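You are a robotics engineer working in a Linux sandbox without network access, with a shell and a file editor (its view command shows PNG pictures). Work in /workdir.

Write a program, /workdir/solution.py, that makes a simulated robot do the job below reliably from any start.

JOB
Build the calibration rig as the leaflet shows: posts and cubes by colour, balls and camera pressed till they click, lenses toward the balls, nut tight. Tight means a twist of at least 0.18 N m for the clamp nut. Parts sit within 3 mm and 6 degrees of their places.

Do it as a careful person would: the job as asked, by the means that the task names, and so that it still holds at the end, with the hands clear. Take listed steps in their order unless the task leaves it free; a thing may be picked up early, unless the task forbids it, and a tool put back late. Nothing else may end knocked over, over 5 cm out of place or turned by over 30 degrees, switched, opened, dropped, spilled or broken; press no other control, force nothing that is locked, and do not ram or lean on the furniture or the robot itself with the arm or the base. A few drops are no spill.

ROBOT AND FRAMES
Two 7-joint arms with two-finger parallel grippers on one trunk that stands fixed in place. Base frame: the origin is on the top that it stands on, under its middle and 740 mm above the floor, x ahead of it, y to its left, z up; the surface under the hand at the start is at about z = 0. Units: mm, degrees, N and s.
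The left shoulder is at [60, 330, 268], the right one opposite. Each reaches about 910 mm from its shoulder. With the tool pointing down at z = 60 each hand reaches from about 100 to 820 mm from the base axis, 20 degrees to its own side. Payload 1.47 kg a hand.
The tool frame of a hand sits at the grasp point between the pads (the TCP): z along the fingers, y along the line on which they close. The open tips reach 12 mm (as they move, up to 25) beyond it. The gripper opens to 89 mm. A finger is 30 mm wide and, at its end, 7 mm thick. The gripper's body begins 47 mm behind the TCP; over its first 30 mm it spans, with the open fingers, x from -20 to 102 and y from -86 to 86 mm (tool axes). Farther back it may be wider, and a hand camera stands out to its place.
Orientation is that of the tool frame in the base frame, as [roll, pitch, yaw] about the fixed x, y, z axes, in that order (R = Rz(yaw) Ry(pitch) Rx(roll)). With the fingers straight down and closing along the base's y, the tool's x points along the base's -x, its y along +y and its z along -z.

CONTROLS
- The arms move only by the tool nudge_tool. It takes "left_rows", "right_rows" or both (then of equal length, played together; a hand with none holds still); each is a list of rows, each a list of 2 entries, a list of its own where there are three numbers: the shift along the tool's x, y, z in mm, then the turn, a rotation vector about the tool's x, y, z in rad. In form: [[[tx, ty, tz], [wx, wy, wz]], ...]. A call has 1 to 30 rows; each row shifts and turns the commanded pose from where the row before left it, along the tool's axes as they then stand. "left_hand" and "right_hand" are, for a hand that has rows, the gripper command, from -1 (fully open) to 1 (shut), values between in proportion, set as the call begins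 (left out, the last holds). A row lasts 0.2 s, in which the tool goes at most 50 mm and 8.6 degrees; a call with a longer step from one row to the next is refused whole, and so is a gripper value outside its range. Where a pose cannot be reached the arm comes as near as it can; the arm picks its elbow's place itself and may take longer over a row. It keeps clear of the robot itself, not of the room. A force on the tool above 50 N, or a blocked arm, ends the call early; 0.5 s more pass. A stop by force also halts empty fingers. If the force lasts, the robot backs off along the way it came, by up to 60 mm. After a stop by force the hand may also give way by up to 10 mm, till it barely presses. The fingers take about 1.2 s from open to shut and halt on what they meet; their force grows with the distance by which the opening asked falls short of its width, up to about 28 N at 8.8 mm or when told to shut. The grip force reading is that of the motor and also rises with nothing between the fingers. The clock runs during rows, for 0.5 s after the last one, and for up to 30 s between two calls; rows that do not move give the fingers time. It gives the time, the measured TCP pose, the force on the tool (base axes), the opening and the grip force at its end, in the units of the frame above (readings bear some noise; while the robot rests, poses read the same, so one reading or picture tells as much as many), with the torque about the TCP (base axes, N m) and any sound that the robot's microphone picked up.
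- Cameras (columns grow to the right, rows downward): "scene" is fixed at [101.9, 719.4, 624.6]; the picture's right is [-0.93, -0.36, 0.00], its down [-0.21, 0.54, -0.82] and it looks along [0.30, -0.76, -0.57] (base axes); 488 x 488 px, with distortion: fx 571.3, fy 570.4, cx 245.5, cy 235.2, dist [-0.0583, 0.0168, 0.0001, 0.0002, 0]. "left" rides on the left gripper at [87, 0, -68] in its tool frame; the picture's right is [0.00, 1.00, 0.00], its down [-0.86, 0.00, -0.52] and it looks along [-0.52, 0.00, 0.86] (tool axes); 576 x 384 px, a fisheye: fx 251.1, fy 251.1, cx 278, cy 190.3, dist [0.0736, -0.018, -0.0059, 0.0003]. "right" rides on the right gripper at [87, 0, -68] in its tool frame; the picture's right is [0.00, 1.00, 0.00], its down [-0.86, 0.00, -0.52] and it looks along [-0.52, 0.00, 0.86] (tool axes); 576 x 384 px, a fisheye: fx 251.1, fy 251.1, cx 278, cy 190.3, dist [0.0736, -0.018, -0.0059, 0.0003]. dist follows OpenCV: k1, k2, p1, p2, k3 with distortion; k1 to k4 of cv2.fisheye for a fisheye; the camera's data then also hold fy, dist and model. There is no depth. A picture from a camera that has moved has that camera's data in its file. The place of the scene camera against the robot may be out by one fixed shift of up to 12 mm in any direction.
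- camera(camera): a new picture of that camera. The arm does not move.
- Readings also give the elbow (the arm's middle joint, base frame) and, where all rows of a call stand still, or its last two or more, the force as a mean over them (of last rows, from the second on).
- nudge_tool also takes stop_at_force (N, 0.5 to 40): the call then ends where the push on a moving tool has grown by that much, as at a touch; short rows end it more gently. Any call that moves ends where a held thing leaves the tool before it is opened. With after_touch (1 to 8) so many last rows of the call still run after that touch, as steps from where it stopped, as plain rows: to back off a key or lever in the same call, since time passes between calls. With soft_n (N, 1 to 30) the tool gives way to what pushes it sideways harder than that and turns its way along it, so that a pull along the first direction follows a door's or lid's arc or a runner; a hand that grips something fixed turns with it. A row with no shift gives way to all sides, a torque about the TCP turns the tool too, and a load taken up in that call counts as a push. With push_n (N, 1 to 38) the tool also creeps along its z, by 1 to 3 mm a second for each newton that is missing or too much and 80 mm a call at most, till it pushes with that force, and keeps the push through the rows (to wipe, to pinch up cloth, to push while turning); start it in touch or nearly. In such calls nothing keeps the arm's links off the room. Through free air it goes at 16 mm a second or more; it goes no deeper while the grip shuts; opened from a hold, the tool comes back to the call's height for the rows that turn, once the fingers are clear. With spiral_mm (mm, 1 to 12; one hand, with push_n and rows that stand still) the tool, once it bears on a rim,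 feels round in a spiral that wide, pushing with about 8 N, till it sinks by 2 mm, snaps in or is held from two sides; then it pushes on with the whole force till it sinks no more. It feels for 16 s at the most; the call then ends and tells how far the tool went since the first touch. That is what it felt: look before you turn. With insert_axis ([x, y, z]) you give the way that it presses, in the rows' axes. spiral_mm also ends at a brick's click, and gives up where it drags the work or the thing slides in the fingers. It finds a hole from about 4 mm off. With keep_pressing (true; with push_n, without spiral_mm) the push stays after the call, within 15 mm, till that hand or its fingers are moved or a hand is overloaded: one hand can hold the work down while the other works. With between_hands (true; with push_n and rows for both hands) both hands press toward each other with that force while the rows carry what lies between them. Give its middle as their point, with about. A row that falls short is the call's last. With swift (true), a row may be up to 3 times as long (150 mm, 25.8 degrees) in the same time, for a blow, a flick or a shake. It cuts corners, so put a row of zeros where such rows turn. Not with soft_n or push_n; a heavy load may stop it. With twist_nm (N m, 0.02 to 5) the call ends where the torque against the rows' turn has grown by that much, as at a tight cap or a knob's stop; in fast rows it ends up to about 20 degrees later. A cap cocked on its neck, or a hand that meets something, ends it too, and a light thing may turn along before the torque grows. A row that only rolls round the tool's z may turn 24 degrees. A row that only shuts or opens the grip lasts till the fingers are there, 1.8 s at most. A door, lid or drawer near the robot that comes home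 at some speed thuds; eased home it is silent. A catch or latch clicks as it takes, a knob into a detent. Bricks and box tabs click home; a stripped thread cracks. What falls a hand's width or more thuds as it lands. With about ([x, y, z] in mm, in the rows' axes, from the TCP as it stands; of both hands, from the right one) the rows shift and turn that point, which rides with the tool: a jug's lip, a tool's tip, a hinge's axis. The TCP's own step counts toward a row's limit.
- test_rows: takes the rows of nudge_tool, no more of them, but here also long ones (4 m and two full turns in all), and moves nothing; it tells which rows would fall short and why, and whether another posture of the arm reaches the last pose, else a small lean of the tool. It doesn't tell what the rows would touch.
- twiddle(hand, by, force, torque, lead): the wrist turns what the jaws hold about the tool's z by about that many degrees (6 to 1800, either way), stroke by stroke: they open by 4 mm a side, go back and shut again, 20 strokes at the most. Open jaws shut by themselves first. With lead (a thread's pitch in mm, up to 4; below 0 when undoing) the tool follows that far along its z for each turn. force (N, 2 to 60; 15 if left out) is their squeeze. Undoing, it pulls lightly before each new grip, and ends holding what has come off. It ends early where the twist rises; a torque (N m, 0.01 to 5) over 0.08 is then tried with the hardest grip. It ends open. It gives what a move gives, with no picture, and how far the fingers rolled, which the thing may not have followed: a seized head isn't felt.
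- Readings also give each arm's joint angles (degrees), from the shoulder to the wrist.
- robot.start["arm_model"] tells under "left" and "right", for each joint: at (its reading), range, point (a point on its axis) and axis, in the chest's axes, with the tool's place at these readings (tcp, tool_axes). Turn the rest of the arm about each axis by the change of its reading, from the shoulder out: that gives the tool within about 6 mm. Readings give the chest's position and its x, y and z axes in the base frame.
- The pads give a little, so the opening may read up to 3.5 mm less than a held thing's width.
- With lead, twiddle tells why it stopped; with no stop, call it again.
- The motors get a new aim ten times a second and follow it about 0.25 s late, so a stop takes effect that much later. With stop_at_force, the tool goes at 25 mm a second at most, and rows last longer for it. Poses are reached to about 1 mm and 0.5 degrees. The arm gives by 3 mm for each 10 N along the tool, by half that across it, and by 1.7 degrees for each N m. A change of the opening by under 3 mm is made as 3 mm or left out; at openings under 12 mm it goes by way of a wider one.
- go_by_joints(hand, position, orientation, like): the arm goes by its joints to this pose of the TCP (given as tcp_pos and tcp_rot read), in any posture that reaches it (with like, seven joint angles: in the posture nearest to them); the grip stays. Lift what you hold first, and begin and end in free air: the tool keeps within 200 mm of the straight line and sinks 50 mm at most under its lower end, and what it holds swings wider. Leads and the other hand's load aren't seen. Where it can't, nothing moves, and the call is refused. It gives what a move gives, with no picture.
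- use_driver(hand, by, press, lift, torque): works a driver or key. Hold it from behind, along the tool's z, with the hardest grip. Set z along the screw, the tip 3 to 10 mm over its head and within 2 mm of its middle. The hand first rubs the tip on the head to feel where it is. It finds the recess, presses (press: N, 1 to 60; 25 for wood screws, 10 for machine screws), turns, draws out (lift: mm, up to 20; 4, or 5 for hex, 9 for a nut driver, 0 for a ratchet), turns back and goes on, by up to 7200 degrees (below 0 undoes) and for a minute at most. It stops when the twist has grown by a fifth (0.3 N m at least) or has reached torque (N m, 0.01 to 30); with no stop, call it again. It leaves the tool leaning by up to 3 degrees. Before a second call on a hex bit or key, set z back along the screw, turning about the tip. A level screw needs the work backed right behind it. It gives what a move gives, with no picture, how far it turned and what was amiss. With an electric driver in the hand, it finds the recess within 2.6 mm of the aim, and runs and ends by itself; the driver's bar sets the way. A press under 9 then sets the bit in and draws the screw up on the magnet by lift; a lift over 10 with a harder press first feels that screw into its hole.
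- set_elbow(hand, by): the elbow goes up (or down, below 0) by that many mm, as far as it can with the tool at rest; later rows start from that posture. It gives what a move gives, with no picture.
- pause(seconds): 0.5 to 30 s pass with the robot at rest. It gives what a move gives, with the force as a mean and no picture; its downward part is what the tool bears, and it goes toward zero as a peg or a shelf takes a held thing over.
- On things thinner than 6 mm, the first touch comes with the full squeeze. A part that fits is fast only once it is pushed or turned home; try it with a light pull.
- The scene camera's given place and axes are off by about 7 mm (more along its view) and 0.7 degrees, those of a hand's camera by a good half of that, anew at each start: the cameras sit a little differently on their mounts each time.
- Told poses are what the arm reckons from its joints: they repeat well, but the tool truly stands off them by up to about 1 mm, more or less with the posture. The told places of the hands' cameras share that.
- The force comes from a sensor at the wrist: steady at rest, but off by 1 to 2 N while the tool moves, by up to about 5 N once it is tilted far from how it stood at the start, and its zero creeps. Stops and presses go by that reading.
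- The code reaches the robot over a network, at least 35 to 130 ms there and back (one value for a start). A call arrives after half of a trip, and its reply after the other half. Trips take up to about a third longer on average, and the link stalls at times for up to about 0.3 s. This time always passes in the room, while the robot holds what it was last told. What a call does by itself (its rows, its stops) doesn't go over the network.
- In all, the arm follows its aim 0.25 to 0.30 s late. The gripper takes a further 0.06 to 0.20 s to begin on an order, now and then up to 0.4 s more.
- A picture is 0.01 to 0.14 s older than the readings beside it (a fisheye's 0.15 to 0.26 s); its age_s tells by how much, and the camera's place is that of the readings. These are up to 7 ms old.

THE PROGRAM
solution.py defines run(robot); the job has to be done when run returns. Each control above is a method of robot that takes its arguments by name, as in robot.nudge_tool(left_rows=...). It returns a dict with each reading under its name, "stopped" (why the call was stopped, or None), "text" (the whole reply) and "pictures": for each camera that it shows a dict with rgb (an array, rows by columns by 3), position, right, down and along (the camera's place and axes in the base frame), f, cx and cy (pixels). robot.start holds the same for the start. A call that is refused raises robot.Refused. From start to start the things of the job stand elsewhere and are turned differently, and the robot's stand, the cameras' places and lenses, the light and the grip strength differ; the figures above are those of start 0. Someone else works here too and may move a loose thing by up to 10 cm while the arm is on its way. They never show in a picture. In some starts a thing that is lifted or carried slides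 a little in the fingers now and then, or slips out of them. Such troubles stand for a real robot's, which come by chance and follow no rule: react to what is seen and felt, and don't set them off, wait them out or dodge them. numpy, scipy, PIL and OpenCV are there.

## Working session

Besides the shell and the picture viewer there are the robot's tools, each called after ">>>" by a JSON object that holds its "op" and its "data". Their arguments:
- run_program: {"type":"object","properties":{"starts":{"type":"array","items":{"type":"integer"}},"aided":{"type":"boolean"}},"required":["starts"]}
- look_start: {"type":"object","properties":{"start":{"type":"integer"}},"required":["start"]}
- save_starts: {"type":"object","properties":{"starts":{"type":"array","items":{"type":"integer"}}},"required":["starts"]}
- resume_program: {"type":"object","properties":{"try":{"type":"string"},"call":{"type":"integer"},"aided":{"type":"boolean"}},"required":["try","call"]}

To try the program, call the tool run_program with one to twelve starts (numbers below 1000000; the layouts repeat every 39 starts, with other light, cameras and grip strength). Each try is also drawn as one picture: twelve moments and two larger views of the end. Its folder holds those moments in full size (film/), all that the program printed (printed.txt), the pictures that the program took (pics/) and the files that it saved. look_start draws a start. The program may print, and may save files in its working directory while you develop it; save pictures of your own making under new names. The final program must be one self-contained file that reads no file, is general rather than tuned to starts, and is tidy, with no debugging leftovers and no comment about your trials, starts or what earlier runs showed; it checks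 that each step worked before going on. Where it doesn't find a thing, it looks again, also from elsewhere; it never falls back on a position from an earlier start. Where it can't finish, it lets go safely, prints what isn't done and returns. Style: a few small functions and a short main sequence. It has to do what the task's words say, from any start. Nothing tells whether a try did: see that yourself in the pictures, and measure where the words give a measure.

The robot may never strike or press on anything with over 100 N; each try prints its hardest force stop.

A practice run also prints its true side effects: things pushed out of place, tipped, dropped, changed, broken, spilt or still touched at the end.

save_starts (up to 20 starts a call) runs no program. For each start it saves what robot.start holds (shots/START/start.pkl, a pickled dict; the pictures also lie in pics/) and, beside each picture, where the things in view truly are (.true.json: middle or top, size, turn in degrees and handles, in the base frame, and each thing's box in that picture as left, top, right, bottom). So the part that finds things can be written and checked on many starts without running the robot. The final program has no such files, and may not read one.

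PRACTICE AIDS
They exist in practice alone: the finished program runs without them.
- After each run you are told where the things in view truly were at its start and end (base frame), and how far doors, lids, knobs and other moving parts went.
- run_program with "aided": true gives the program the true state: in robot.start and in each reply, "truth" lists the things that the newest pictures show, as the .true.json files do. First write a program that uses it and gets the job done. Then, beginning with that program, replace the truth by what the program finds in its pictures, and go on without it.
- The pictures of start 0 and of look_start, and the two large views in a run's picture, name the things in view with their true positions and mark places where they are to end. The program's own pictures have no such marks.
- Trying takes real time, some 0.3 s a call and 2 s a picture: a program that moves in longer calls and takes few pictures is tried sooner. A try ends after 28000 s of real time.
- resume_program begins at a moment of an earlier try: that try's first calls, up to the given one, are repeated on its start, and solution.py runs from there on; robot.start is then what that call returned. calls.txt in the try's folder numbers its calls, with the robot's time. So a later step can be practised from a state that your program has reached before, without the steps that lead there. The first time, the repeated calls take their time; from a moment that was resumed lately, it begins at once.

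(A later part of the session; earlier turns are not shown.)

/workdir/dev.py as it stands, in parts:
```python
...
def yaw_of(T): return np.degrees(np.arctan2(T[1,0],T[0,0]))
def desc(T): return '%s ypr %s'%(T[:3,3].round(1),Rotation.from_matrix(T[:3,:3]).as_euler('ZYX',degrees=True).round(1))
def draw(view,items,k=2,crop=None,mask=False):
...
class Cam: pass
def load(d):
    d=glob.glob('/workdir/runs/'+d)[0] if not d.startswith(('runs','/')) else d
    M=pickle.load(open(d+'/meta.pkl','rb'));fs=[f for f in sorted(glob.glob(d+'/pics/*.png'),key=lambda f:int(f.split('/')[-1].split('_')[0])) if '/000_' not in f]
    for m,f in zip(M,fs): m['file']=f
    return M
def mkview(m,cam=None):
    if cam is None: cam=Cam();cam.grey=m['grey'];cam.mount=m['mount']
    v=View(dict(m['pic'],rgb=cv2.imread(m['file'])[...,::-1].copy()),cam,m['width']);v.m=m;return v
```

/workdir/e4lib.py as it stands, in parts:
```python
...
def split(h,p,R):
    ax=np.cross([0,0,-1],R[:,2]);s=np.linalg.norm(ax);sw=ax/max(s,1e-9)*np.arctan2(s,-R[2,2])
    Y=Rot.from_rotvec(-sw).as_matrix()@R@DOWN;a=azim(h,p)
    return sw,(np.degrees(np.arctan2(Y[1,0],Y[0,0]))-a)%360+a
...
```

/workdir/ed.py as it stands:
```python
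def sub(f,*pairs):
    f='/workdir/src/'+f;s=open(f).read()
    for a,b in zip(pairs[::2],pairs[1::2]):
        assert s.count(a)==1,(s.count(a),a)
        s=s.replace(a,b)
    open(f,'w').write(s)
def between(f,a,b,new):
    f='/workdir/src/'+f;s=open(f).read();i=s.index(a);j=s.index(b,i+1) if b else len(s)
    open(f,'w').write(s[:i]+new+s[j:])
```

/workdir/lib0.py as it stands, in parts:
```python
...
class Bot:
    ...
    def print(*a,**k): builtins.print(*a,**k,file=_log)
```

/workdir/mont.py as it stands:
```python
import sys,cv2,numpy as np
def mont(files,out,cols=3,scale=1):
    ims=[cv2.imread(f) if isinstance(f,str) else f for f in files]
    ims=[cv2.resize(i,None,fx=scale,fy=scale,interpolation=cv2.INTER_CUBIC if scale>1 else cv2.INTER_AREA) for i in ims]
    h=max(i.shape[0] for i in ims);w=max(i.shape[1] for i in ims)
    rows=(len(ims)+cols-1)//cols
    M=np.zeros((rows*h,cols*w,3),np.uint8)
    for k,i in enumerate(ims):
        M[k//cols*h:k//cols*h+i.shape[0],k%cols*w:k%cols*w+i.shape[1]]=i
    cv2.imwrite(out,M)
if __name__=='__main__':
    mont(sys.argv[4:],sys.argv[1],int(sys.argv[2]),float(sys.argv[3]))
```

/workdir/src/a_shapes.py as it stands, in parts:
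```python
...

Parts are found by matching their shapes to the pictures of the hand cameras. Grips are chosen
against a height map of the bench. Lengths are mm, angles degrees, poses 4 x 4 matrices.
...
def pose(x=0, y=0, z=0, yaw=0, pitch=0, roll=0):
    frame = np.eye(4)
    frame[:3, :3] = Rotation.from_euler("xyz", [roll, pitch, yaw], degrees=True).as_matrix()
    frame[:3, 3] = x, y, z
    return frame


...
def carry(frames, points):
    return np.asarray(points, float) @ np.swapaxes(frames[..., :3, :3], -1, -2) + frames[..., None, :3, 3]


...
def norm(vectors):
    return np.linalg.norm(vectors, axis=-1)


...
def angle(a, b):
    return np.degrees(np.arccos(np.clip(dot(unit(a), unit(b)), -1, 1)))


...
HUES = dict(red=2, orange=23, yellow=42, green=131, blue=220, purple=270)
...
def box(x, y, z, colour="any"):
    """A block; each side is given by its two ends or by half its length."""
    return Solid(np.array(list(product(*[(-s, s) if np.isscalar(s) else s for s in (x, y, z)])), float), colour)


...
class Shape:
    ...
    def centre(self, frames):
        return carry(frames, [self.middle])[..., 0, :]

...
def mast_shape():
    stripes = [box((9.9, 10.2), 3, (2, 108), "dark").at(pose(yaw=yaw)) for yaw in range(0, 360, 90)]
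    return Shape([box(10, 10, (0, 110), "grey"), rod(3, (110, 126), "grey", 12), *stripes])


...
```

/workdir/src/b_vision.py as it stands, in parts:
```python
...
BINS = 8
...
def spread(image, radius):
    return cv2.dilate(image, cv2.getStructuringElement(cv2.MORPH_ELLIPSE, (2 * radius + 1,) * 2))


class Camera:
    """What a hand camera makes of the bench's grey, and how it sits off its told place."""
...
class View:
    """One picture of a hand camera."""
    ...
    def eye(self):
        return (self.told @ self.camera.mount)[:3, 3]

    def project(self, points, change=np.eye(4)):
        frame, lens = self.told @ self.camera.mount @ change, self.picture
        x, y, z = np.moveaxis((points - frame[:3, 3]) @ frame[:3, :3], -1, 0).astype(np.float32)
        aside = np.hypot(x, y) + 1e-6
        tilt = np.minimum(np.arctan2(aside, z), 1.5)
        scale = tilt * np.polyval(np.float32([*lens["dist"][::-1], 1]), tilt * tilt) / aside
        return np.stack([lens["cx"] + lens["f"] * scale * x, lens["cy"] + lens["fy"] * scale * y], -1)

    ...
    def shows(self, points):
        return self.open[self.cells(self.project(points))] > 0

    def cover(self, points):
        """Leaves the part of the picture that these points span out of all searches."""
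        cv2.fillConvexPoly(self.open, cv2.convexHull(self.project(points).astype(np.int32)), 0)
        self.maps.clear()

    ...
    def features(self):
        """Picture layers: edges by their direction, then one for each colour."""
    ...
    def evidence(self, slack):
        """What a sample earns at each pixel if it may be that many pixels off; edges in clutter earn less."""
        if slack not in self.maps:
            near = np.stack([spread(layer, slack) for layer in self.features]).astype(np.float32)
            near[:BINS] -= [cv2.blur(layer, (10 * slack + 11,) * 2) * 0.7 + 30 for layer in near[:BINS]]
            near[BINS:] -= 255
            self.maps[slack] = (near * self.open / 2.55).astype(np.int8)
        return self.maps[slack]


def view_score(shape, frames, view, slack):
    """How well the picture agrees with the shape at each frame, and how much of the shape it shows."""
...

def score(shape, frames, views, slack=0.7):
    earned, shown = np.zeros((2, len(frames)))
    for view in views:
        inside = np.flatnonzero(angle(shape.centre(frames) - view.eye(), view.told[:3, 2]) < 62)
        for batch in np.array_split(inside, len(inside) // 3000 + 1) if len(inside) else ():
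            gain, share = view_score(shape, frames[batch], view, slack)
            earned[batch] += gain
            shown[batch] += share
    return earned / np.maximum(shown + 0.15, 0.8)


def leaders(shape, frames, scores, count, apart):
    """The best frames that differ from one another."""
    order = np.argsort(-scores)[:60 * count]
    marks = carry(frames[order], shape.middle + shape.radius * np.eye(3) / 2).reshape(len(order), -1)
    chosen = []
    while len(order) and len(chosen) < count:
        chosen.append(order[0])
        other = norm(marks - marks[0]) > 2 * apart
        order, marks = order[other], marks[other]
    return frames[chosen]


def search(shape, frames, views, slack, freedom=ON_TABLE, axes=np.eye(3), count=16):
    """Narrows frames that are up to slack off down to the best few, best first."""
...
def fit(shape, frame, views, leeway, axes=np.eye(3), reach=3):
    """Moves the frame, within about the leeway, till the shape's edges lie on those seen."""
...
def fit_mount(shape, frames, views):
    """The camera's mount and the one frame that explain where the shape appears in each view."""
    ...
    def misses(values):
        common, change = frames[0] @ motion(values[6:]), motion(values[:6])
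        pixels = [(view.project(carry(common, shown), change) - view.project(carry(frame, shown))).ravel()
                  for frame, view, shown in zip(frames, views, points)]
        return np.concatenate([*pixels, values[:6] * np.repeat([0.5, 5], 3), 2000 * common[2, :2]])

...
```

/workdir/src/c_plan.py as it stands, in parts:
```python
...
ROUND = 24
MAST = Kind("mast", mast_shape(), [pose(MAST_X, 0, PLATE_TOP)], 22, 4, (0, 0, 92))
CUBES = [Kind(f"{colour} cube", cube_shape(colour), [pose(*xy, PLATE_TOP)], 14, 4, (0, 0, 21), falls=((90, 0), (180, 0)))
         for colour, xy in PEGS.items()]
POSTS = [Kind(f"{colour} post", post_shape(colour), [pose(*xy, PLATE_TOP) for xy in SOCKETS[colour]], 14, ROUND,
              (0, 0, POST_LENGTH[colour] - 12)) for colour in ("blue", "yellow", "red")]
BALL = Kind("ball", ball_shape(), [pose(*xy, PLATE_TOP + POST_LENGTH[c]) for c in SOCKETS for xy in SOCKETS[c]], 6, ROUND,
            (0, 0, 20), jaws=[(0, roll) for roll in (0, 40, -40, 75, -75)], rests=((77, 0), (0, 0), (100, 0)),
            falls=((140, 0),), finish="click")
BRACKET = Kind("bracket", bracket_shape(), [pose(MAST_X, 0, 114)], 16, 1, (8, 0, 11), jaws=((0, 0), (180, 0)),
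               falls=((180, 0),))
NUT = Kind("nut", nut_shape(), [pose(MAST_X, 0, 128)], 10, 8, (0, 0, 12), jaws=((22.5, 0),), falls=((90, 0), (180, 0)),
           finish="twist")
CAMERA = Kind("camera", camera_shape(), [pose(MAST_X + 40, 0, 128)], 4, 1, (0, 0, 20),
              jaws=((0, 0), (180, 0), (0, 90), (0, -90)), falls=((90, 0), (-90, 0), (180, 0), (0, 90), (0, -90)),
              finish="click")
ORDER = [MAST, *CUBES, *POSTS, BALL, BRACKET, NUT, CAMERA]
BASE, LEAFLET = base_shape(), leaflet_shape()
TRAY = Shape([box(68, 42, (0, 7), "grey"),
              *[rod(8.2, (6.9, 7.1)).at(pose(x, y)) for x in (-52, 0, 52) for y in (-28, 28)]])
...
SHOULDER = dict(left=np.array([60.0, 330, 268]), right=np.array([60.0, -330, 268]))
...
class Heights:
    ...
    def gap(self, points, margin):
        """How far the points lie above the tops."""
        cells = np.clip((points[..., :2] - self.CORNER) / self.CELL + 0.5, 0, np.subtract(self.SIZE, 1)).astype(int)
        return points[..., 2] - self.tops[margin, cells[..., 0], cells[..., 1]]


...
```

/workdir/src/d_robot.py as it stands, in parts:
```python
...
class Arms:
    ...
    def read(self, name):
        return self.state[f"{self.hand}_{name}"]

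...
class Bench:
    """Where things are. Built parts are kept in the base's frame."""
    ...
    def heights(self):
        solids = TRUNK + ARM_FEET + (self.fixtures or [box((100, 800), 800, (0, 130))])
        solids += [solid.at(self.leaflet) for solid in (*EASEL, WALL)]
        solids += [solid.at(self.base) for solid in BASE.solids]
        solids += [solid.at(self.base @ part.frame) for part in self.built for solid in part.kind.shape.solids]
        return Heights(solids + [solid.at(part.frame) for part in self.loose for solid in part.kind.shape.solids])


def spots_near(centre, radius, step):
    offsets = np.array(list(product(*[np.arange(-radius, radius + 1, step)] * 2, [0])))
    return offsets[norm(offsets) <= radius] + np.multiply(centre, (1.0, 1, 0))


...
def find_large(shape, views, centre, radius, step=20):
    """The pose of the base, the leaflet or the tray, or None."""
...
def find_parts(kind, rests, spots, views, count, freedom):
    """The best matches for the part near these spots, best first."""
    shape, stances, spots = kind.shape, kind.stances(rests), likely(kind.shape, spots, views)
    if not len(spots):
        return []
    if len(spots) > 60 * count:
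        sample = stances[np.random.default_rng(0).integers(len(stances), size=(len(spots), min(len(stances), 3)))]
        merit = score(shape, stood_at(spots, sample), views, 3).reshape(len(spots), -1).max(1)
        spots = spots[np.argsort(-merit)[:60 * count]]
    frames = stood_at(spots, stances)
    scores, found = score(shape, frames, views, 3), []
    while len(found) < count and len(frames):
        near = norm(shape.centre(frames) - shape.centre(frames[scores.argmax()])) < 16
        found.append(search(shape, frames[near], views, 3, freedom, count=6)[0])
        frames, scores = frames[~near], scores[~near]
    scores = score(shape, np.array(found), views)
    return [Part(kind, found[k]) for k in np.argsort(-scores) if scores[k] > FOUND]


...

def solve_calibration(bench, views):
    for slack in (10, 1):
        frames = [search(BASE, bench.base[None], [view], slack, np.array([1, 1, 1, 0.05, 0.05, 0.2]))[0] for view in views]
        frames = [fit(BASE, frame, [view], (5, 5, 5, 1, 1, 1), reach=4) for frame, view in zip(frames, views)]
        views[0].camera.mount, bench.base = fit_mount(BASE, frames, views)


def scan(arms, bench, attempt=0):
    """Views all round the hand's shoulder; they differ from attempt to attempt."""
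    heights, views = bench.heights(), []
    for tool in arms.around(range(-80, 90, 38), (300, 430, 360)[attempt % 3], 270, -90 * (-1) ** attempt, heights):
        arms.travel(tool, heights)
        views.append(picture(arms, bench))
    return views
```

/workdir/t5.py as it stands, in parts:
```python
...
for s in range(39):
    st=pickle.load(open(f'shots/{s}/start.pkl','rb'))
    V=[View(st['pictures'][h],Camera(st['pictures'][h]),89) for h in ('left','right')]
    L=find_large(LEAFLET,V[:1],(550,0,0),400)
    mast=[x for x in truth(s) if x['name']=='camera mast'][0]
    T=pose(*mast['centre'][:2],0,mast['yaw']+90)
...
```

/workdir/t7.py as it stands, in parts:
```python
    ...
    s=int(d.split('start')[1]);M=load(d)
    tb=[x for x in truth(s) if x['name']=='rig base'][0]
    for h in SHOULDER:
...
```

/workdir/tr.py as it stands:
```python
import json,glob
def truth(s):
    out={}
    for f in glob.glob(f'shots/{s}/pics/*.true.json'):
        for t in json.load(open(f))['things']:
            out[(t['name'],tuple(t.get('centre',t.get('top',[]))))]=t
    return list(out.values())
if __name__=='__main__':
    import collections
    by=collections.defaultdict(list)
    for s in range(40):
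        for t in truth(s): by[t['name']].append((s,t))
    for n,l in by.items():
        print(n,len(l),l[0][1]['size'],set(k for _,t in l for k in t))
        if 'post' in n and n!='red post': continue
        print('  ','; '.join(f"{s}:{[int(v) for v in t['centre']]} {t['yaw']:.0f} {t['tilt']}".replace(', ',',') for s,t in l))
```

```bash
cd /workdir && python - <<'E'
from ed import *
sub('b_vision.py','2000 * common[2, :2]]','common[2, [0, 1, 3]] * (3000, 3000, 10)]')
E
cat > t8.py <<'E'
from dev import *
from tr import truth
NM={'mast':'camera mast','orange cube':'orange tag cube','green cube':'green tag cube','ball':'marker ball','bracket':'camera bracket','nut':'clamp nut','camera':'stereo camera'}
def alltruth(s,M):
    out={}
    for t in truth(s)+[t for m in M for t in (m['truth'] or [])]: out[(t['name'],tuple(np.round(np.array(t['centre'])/3)))]=t
    return list(out.values())
def getviews(d):
    s=int(d.split('start')[1]);M=[m for m in load(d) if 'calib' in m['who'] or 'scan' in m['who']][:16];T=alltruth(s,M)
    tb=[x for x in T if x['name']=='rig base'][0];b=Bench();b.base=pose(*tb['centre'][:2],0,tb['yaw']);V=[]
    st=pickle.load(open(f'shots/{s}/start.pkl','rb'))['pictures']['left'];b.leaflet=find_large(LEAFLET,[View(st,Camera(st),89)],(550,0,0),400)
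    for h in SHOULDER:
        ms=[m for m in M if m['hand']==h];cam=Cam();cam.grey=ms[0]['grey'];cam.mount=np.eye(4)
        W=[mkview(m,cam) for m in ms];solve_calibration(b,W[:3]);V+=W
    for v in V: v.cover(carry(b.leaflet @ pose(z=5, yaw=-90, roll=60), list(product((-210, 210), (0, 150, 300), [0]))))
    return s,b,V,T
def report(kind,P,V,T):
    tt=[t for t in T if t['name']==NM.get(kind.name,kind.name)];o=[];hit=set()
    for p in P:
        d=[norm(p.centre()-t['centre']) for t in tt] or [99];k=int(np.argmin(d));sc=score(kind.shape,p.frame[None],V)[0]
        if d[k]<8:
            hit.add(k);x='%.2f'%sc
            if kind is BALL:
                e=angle(p.frame[:3,2],pose(yaw=tt[k]['yaw']-90,pitch=tt[k]['tilt'])[:3,2]);x+='(%d)'%e if e>15 else ''
            elif kind.symmetry<ROUND:
                q=360/kind.symmetry;e=(yaw_of(p.frame)-tt[k]['yaw']+q/2)%q-q/2;x+='(%d)'%e if abs(e)>4 else ''
        else: x='%.2f!%s'%(sc,p.centre().astype(int))
        o.append(x)
    return kind.name[:8]+' '+' '.join(o)+''.join(' MISS%s'%t['centre'] for k,t in enumerate(tt) if k not in hit)
if __name__=='__main__':
  for d in sorted(glob.glob(sys.argv[1])):
    s,b,V,T=getviews(d);spots=spots_near((200,0,0),750,5);spots=spots[spots[:,0]>-80];o=[]
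    for kind in ORDER:
        t=time.time();P=find_parts(kind,kind.rests,spots,V,2*len(kind.seats)+1,np.array([1,1,.5,0,0,1]));o.append(report(kind,P,V,T)+' %.0fs'%(time.time()-t))
    t=time.time();F=find_large(TRAY,V,(300,-250,0),300,12);print(s,' | '.join(o),'tray',F is None or (desc(F),score(TRAY,F[None],V)),'%.0fs'%(time.time()-t))
E
export OMP_NUM_THREADS=1; python t8.py 'runs/014_start[01]*' > tmp/o1 2>&1 & python t8.py 'runs/014_start[348]*' > tmp/o2 2>&1; wait; cat tmp/o1 tmp/o2 | tr -s ' '
```

```text
0 mast MISS[460.0, 170.0, 66.0] 8s | orange c MISS[396.0, 254.0, 17.0] 1s | green cu 0.19 1s | blue pos 0.19 MISS[448.0, -290.0, 49.0] 1s | yellow p 0.17 MISS[448.0, -238.0, 39.0] 1s | red post MISS[392.0, -342.0, 29.0] MISS[392.0, -290.0, 29.0] 1s | ball 0.36 0.32![ 568 -142 12] 0.32 0.28 0.27![582 266 11] 0.23![ 356 -409 12] 0.16(129) 0.16![746 -40 11] MISS[328.0, -290.0, 19.0] 11s | bracket 0.20 1s | nut 3s | camera 0.21![827 351 15] 0.18![712 -57 14] 0.17![865 153 15] 7s tray ('[ 299.7 -291.1 0.7] ypr [90.3 0. 0. ]', array([0.39])) 11s
17 mast 0.25![ 67 574 64] 0.24![ 50 641 62] 0.24![ 60 607 64] MISS[276.0, 92.0, 66.0] 4s | orange c MISS[41.0, -121.0, 17.0] 0s | green cu MISS[168.0, -151.0, 17.0] 0s | blue pos 0.19 MISS[593.0, -242.0, 49.0] 0s | yellow p 0.19 0.18 0s | red post MISS[590.0, -318.0, 29.0] MISS[553.0, -281.0, 29.0] 0s | ball 0.23 0.22 0.22 0.17 MISS[508.0, -327.0, 19.0] 6s | bracket MISS[123.0, 35.0, 9.0] 1s | nut 0.34![ 53 645 9] 0.28![191 3 7] 0.16![ 37 716 7] 3s | camera 0.26![ 36 724 12] 0.18![226 166 14] 4s tray ('[ 488.6 -347.8 0. ] ypr [-45. 0. 0.]', array([0.32])) 8s
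18 mast MISS[460.0, 270.0, 66.0] 8s | orange c MISS[152.0, 246.0, 17.0] 1s | green cu 0.15 1s | blue pos MISS[448.0, -190.0, 49.0] MISS[448.0, -242.0, 49.0] 1s | yellow p 0.16 MISS[392.0, -138.0, 39.0] 1s | red post MISS[392.0, -242.0, 29.0] MISS[392.0, -190.0, 29.0] 1s | ball 0.34![600 255 13] 0.22![ 602 -142 10] 0.19 0.18![777 -51 13] 0.17![688 -86 12] 0.15![929 22 10] MISS[185.0, -160.0, 11.0] MISS[272.0, -190.0, 19.0] MISS[328.0, -138.0, 19.0] MISS[328.0, -190.0, 19.0] 10s | bracket 0.16 1s | nut 0.25![239 135 8] 3s | camera 0.36![621 240 17] 0.32![657 222 14] 0.29![444 437 14] 6s tray ('[ 301.5 -189.8 1. ] ypr [-90.3 0. 0. ]', array([0.29])) 9s
3 mast 0.20![837 384 63] MISS[460.0, 170.0, 66.0] 7s | orange c MISS[327.0, 286.0, 17.0] 1s | green cu 0.16 1s | blue pos 0.21 0.21 1s | yellow p 0.20 0.17 1s | red post MISS[392.0, -342.0, 29.0] MISS[392.0, -290.0, 29.0] 1s | ball 0.37 0.34 0.28![ 588 -185 13] 0.24![ 126 -711 18] 0.21![760 113 10] 0.19![706 -96 12] 0.19 0.18 0.18![ 378 -429 12] 0.15![817 414 11] MISS[353.0, -324.0, 13.0] 10s | bracket 0.23 1s | nut 0.29![251 42 10] 3s | camera 0.29![888 -36 15] 0.24![436 253 14] 0.23![917 -21 15] 7s tray ('[ 300.2 -289.9 1.5] ypr [-90.4 0. 0. ]', array([0.36])) 10s
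4 mast 0.16![648 172 63] MISS[360.0, 270.0, 66.0] 6s | orange c MISS[195.0, 302.0, 17.0] 1s | green cu MISS[133.0, 233.0, 17.0] 1s | blue pos MISS[348.0, -190.0, 49.0] MISS[348.0, -242.0, 49.0] 1s | yellow p MISS[292.0, -138.0, 39.0] MISS[348.0, -138.0, 39.0] 1s | red post MISS[292.0, -242.0, 29.0] MISS[292.0, -190.0, 29.0] 1s | ball 0.27![570 126 13] 0.21![542 154 13] 0.19![552 110 12] 0.19![ 488 -141 12] MISS[74.0, -57.0, 11.0] MISS[103.0, -225.0, 11.0] MISS[47.0, -143.0, 11.0] MISS[228.0, -138.0, 19.0] MISS[254.0, -185.0, 12.0] 10s | bracket MISS[297.0, 380.0, 9.0] 1s | nut 0.15![697 151 8] 3s | camera 0.18![649 -24 17] 6s tray ('[520.5 -82.6 -0.4] ypr [90.7 0. 0. ]', array([0.32])) 10s
8 mast 0.16 8s | orange c MISS[120.0, 582.0, 17.0] 1s | green cu 0.29 1s | blue pos 0.18 MISS[398.0, -40.0, 49.0] 0s | yellow p 0.21 0.17 1s | red post 0.17 MISS[342.0, -40.0, 29.0] 1s | ball 0.37 0.36 0.31![ 207 -150 11] 0.24![539 220 20] 0.20![522 412 12] 0.19![515 394 13] 0.18![538 280 11] 0.16![530 104 12] 0.16![536 241 11] 0.16![535 197 21] 0.15 MISS[4.0, 97.0, 11.0] MISS[278.0, -40.0, 19.0] 10s | bracket 0.19 1s | nut 0.28![324 412 9] 2s | camera 0.26![822 266 12] 0.18![ 728 -367 15] 7s tray ('[250. -39.8 1.6] ypr [90. 0. 0.]', array([0.45])) 9s
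```

```bash
cd /workdir && cat > t9.py <<'E'
from t8 import *
s,b,V,T=getviews(sys.argv[1]);ims=[]
def tframe(kind,t):
    F=pose(yaw=t['yaw']-90,pitch=t['tilt']) if kind is BALL else pose(yaw=t['yaw'])
    c=carry(F,kind.shape.corners);F[:3,3]=np.array(t['centre'])-(c.min(0)+c.max(0))/2;return F
for kind in [MAST,CUBES[0],POSTS[2],BALL,BRACKET,NUT,CAMERA]:
    for t in [t for t in T if t['name']==NM.get(kind.name,kind.name)][:4 if kind is BALL else 1]:
        F=tframe(kind,t);c=kind.shape.centre(F);W=sorted([v for v in V if v.shows(c)],key=lambda v:norm(v.eye()-c))[:4]
        F=search(kind.shape,F[None],W,2,np.array([1,1,.5,0,0,1]))[0]
        print(kind.name,len([v for v in V if v.shows(c)]),[(int(norm(v.eye()-c)),round(float(view_score(kind.shape,F[None],v,.7)[0][0]),2)) for v in W])
        for v in (W*4)[:4]:
            u=v.project(c);e=cv2.getRectSubPix(v.features[:8].max(0),(54,54),tuple(map(float,u.round())))
            ims+=[draw(v,[(kind.shape,F)],4,(c,27)),cv2.resize(cv2.cvtColor(e,cv2.COLOR_GRAY2BGR),(216,216),interpolation=0)]
mont(ims,'tmp/a.png',8,.8)
E
python t9.py runs/014_start4
```

```text
mast 8 [(305, 0.01), (326, 0.07), (333, -0.11), (361, -0.13)]
orange cube 11 [(314, -0.31), (331, 0.23), (347, -0.09), (373, 0.27)]
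red post 9 [(309, 0.53), (345, 0.22), (366, -0.3), (376, -0.16)]
ball 12 [(344, 0.47), (372, 0.3), (419, 0.24), (420, 0.11)]
ball 13 [(377, 0.3), (401, 0.32), (444, -0.12), (445, 0.28)]
ball 12 [(366, 0.14), (416, 0.1), (439, 0.33), (459, 0.23)]
ball 13 [(295, 0.31), (305, 0.17), (321, 0.74), (331, 0.55)]
bracket 9 [(340, 0.34), (386, 0.21), (424, -0.05), (462, -0.23)]
```

View /workdir/tmp/a.png

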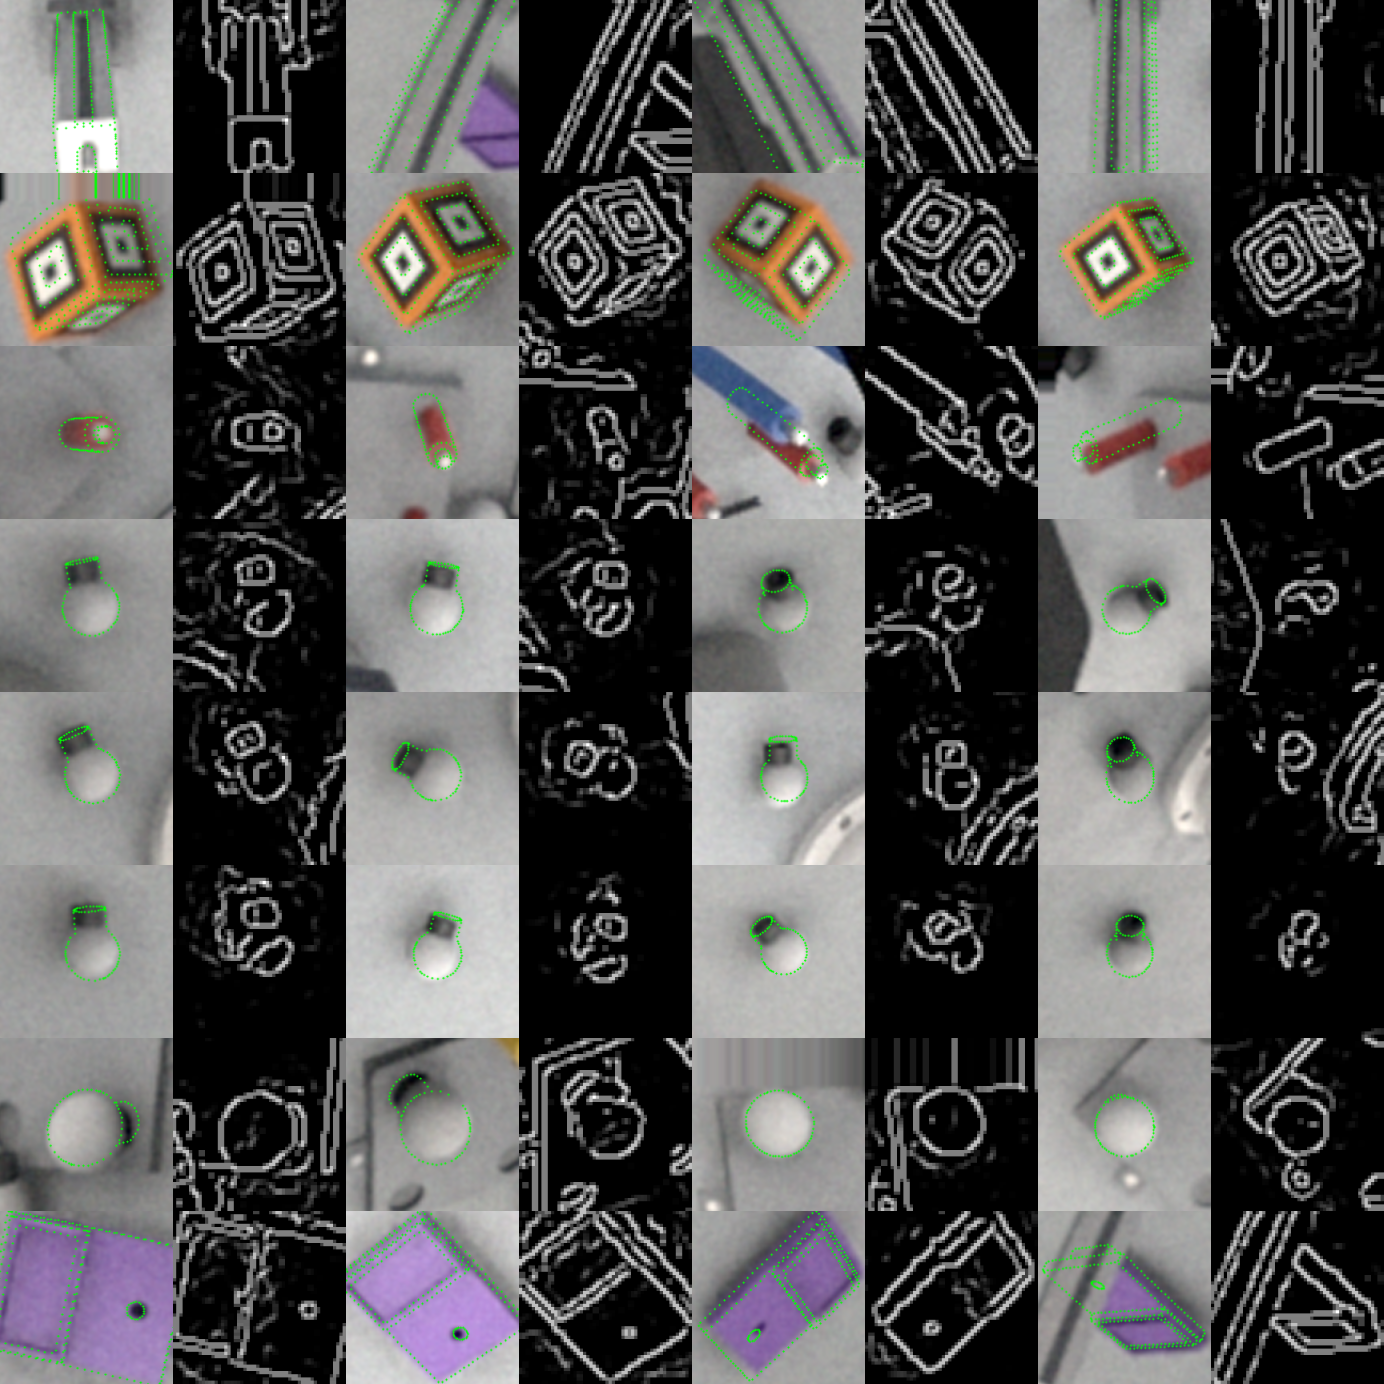

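```bash
cd /workdir && python - <<'E'
from ed import *
sub('b_vision.py','''            near = np.stack([spread(layer, slack) for layer in self.features]).astype(np.float32)
            near[:BINS] -= [cv2.blur(layer, (10 * slack + 11,) * 2) * 0.7 + 30 for layer in near[:BINS]]
            near[BINS:] -= 255
            self.maps[slack] = (near * self.open / 2.55).astype(np.int8)''','''            near = np.stack([spread(layer, slack) for layer in self.features]) / np.float32(2.55)
            near[:BINS] -= [cv2.blur(layer, (10 * slack + 31,) * 2) * 0.8 + 12 for layer in near[:BINS]]
            near[BINS:] -= np.array([60] * len(HUES) + [85, 100, 100, 100])[:, None, None]
            self.maps[slack] = (near * self.open).astype(np.int8)''')
between('b_vision.py','def score(','def leaders','''def score(shape, frames, views, slack=0.7):
    """How well the views agree with the shape at each frame; the nearest count most."""
    centres = shape.centre(frames)
    nearness = np.array([(view.shows(centres) + 0.1) / norm(centres - view.eye()) ** 4 for view in views])
    earned, shown = np.zeros((2, len(frames)))
    for view, weight in zip(views, nearness / nearness.max(0)):
        for batch in filter(len, np.array_split(np.flatnonzero(weight > 0.3), len(frames) // 5000 + 1)):
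            gain, share = view_score(shape, frames[batch], view, slack)
            earned[batch] += weight[batch] * gain
            shown[batch] += weight[batch] * share
    return earned / np.maximum(shown + 0.2, 0.8)


''')
sub('a_shapes.py','(2, 108), "dark")','(2, 108), "grey")')
between('d_robot.py','def solve_calibration(','def scan(','''def solve_calibration(bench, views):
    for slack, used in ((10, views[:3]), (2, [view for view in views if view.shows(carry(bench.base, BASE.corners)).mean() > 0.8])):
        frames = [search(BASE, bench.base[None], [view], slack, np.array([1, 1, 1, 0.05, 0.05, 0.2]))[0] for view in used]
        frames = [fit(BASE, frame, [view], (5, 5, 5, 1, 1, 1), reach=4) for frame, view in zip(frames, used)]
        views[0].camera.mount, bench.base = fit_mount(BASE, frames, used)


''')
sub('d_robot.py','    scores = score(shape, np.array(found), views)','    scores = score(shape, np.array(found), views, 1.5)')
s=open('t8.py').read()
s=s.replace("solve_calibration(b,W[:3])","solve_calibration(b,W)").replace("spots=spots[spots[:,0]>-80];","b.fixtures=[box(1,1,1)];spots=spots[(spots[:,0]>-80)&(b.heights().gap(spots,0)>-20)];")
s=s.replace("""'tray',F is None or (desc(F),score(TRAY,F[None],V)),""","'tray',F[:2,3].round(),score(TRAY,F[None],V),").replace("find_large(TRAY,V,(300,-250,0),300,12)","find_large(TRAY,V,np.mean([t['centre'] for t in T if 'post' in t['name']],0),170,10)")
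open('t8.py','w').write(s)
E
export OMP_NUM_THREADS=1; python t8.py 'runs/014_start[01]*' > tmp/o1 2>&1 & python t8.py 'runs/014_start[348]*' > tmp/o2 2>&1; wait; cat tmp/o1 tmp/o2 | tr -s ' '
```

```text
0 mast 0.37![ 94 -647 64] 0.31 0.27![469 184 63] 2s | orange c 0.32 1s | green cu 0.48 1s | blue pos 0.68 0.61 0.23![655 585 45] 0.20![635 584 47] 0.16![603 581 44] 0s | yellow p 0.55 0.52 0s | red post 0.52 0.38 0.17![429 -6 24] 0s | ball 0.66![ 358 -409 13] 0.55 0.52 0.41(132) 0.41 0.33 0.07![352 -15 12] 4s | bracket 0.69 0.27![134 202 10] 1s | nut 0.44![486 119 9] 1s | camera 0.39![438 338 14] 2s tray [ 300. -290.] [0.51] 2s
17 mast 0.29![ 65 477 64] 0.28![ 50 542 63] 0.25(19) 2s | orange c 0.29 0s | green cu 0.31 0s | blue pos 0.54 0.53 0.27![ 602 -257 45] 0.24![ 641 -295 46] 0s | yellow p 0.50 0.45 0.28![ 562 -216 36] 0.25![ 521 -260 35] 0s | red post 0.36 0.36 0.12![340 -70 26] 0s | ball 0.55 0.44 0.41 0.39![ 240 -633 12] 0.35 0.27![ 546 -363 22] 0.24 0.22![ 216 -658 10] 3s | bracket 0.64 1s | nut 0.50![191 3 8] 0.45![ 50 650 9] 0.12![272 99 7] 1s | camera 0.27![225 165 14] 0.20![ 230 -638 13] 0.19![ 211 -654 15] 1s tray [ 489. -347.] [0.33] 2s
18 mast 0.25 0.25![ 369 -553 61] 0.21![ 384 -554 64] 2s | orange c 0.46 0s | green cu 0.49 0s | blue pos 0.57 0.55 0s | yellow p 0.62 0.52 0s | red post 0.56 0.49 0.23![505 -74 25] 0.08![516 -65 28] 0.11![395 50 23] 0s | ball 0.62![ 478 -324 11] 0.55 0.54 0.51 0.50 0.36 3s | bracket 0.67 0.27![338 353 11] 0s | nut 0.69![239 136 8] 1s | camera 0.48![444 438 14] 0.19![ 469 -514 15] 0.19![ 543 -514 15] 2s tray [ 300. -190.] [0.36] 2s
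3 mast 0.30![ 175 -646 61] 0.11![539 -42 64] 0.22![468 178 63] MISS[460.0, 170.0, 66.0] 2s | orange c 0.41 0s | green cu 0.46 1s | blue pos 0.68 0.56 0.25![649 583 44] 0.20![573 582 44] 0.19![599 583 44] 0s | yellow p 0.56 0.54 0s | red post 0.56 0.47 0s | ball 0.65![ 378 -430 13] 0.55 0.54 0.51 0.43 0.34 0.18![ 11 -646 19] 3s | bracket 0.74 1s | nut 0.61![252 42 10] 1s | camera 0.38![436 251 16] 2s tray [ 300. -290.] [0.42] 2s
4 mast 0.36 0.19![ 364 -241 61] 2s | orange c 0.44 0s | green cu 0.48 0s | blue pos 0.67 0.51 0s | yellow p 0.67 0.57 0.15![ 355 -129 35] 0s | red post 0.55 0.42 0s | ball 0.53![ 255 -311 12] 0.44 0.40 0.39 0.39 0.14 3s | bracket 0.69 0s | nut 0.67![266 234 8] 1s | camera 0.43![505 365 13] 0.20![ 610 -513 15] 0.20![ 637 -512 12] 1s tray [ 200. -190.] [0.44] 2s
8 mast 0.33 0.33![ 324 -465 62] 0.17![610 -10 62] 2s | orange c 0.32 0s | green cu 0.58 0s | blue pos 0.68 0.63 0.33![405 -76 44] 0s | yellow p 0.60 0.59 0s | red post 0.58 0.38 0.14![295 258 25] 0.14![373 107 26] 0s | ball 0.64![ 205 -151 11] 0.58 0.55 0.54 0.44 0.37 0.20![504 374 12] 0.18![124 575 12] 0.16![492 73 10] 3s | bracket 0.75 0.24![333 565 9] 0.15![352 564 6] 0s | nut 0.59![323 413 8] 0.22![197 352 8] 1s | camera 0.31![425 484 15] 0.16![500 150 15] 2s tray [250. -40.] [0.5] 2s
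```

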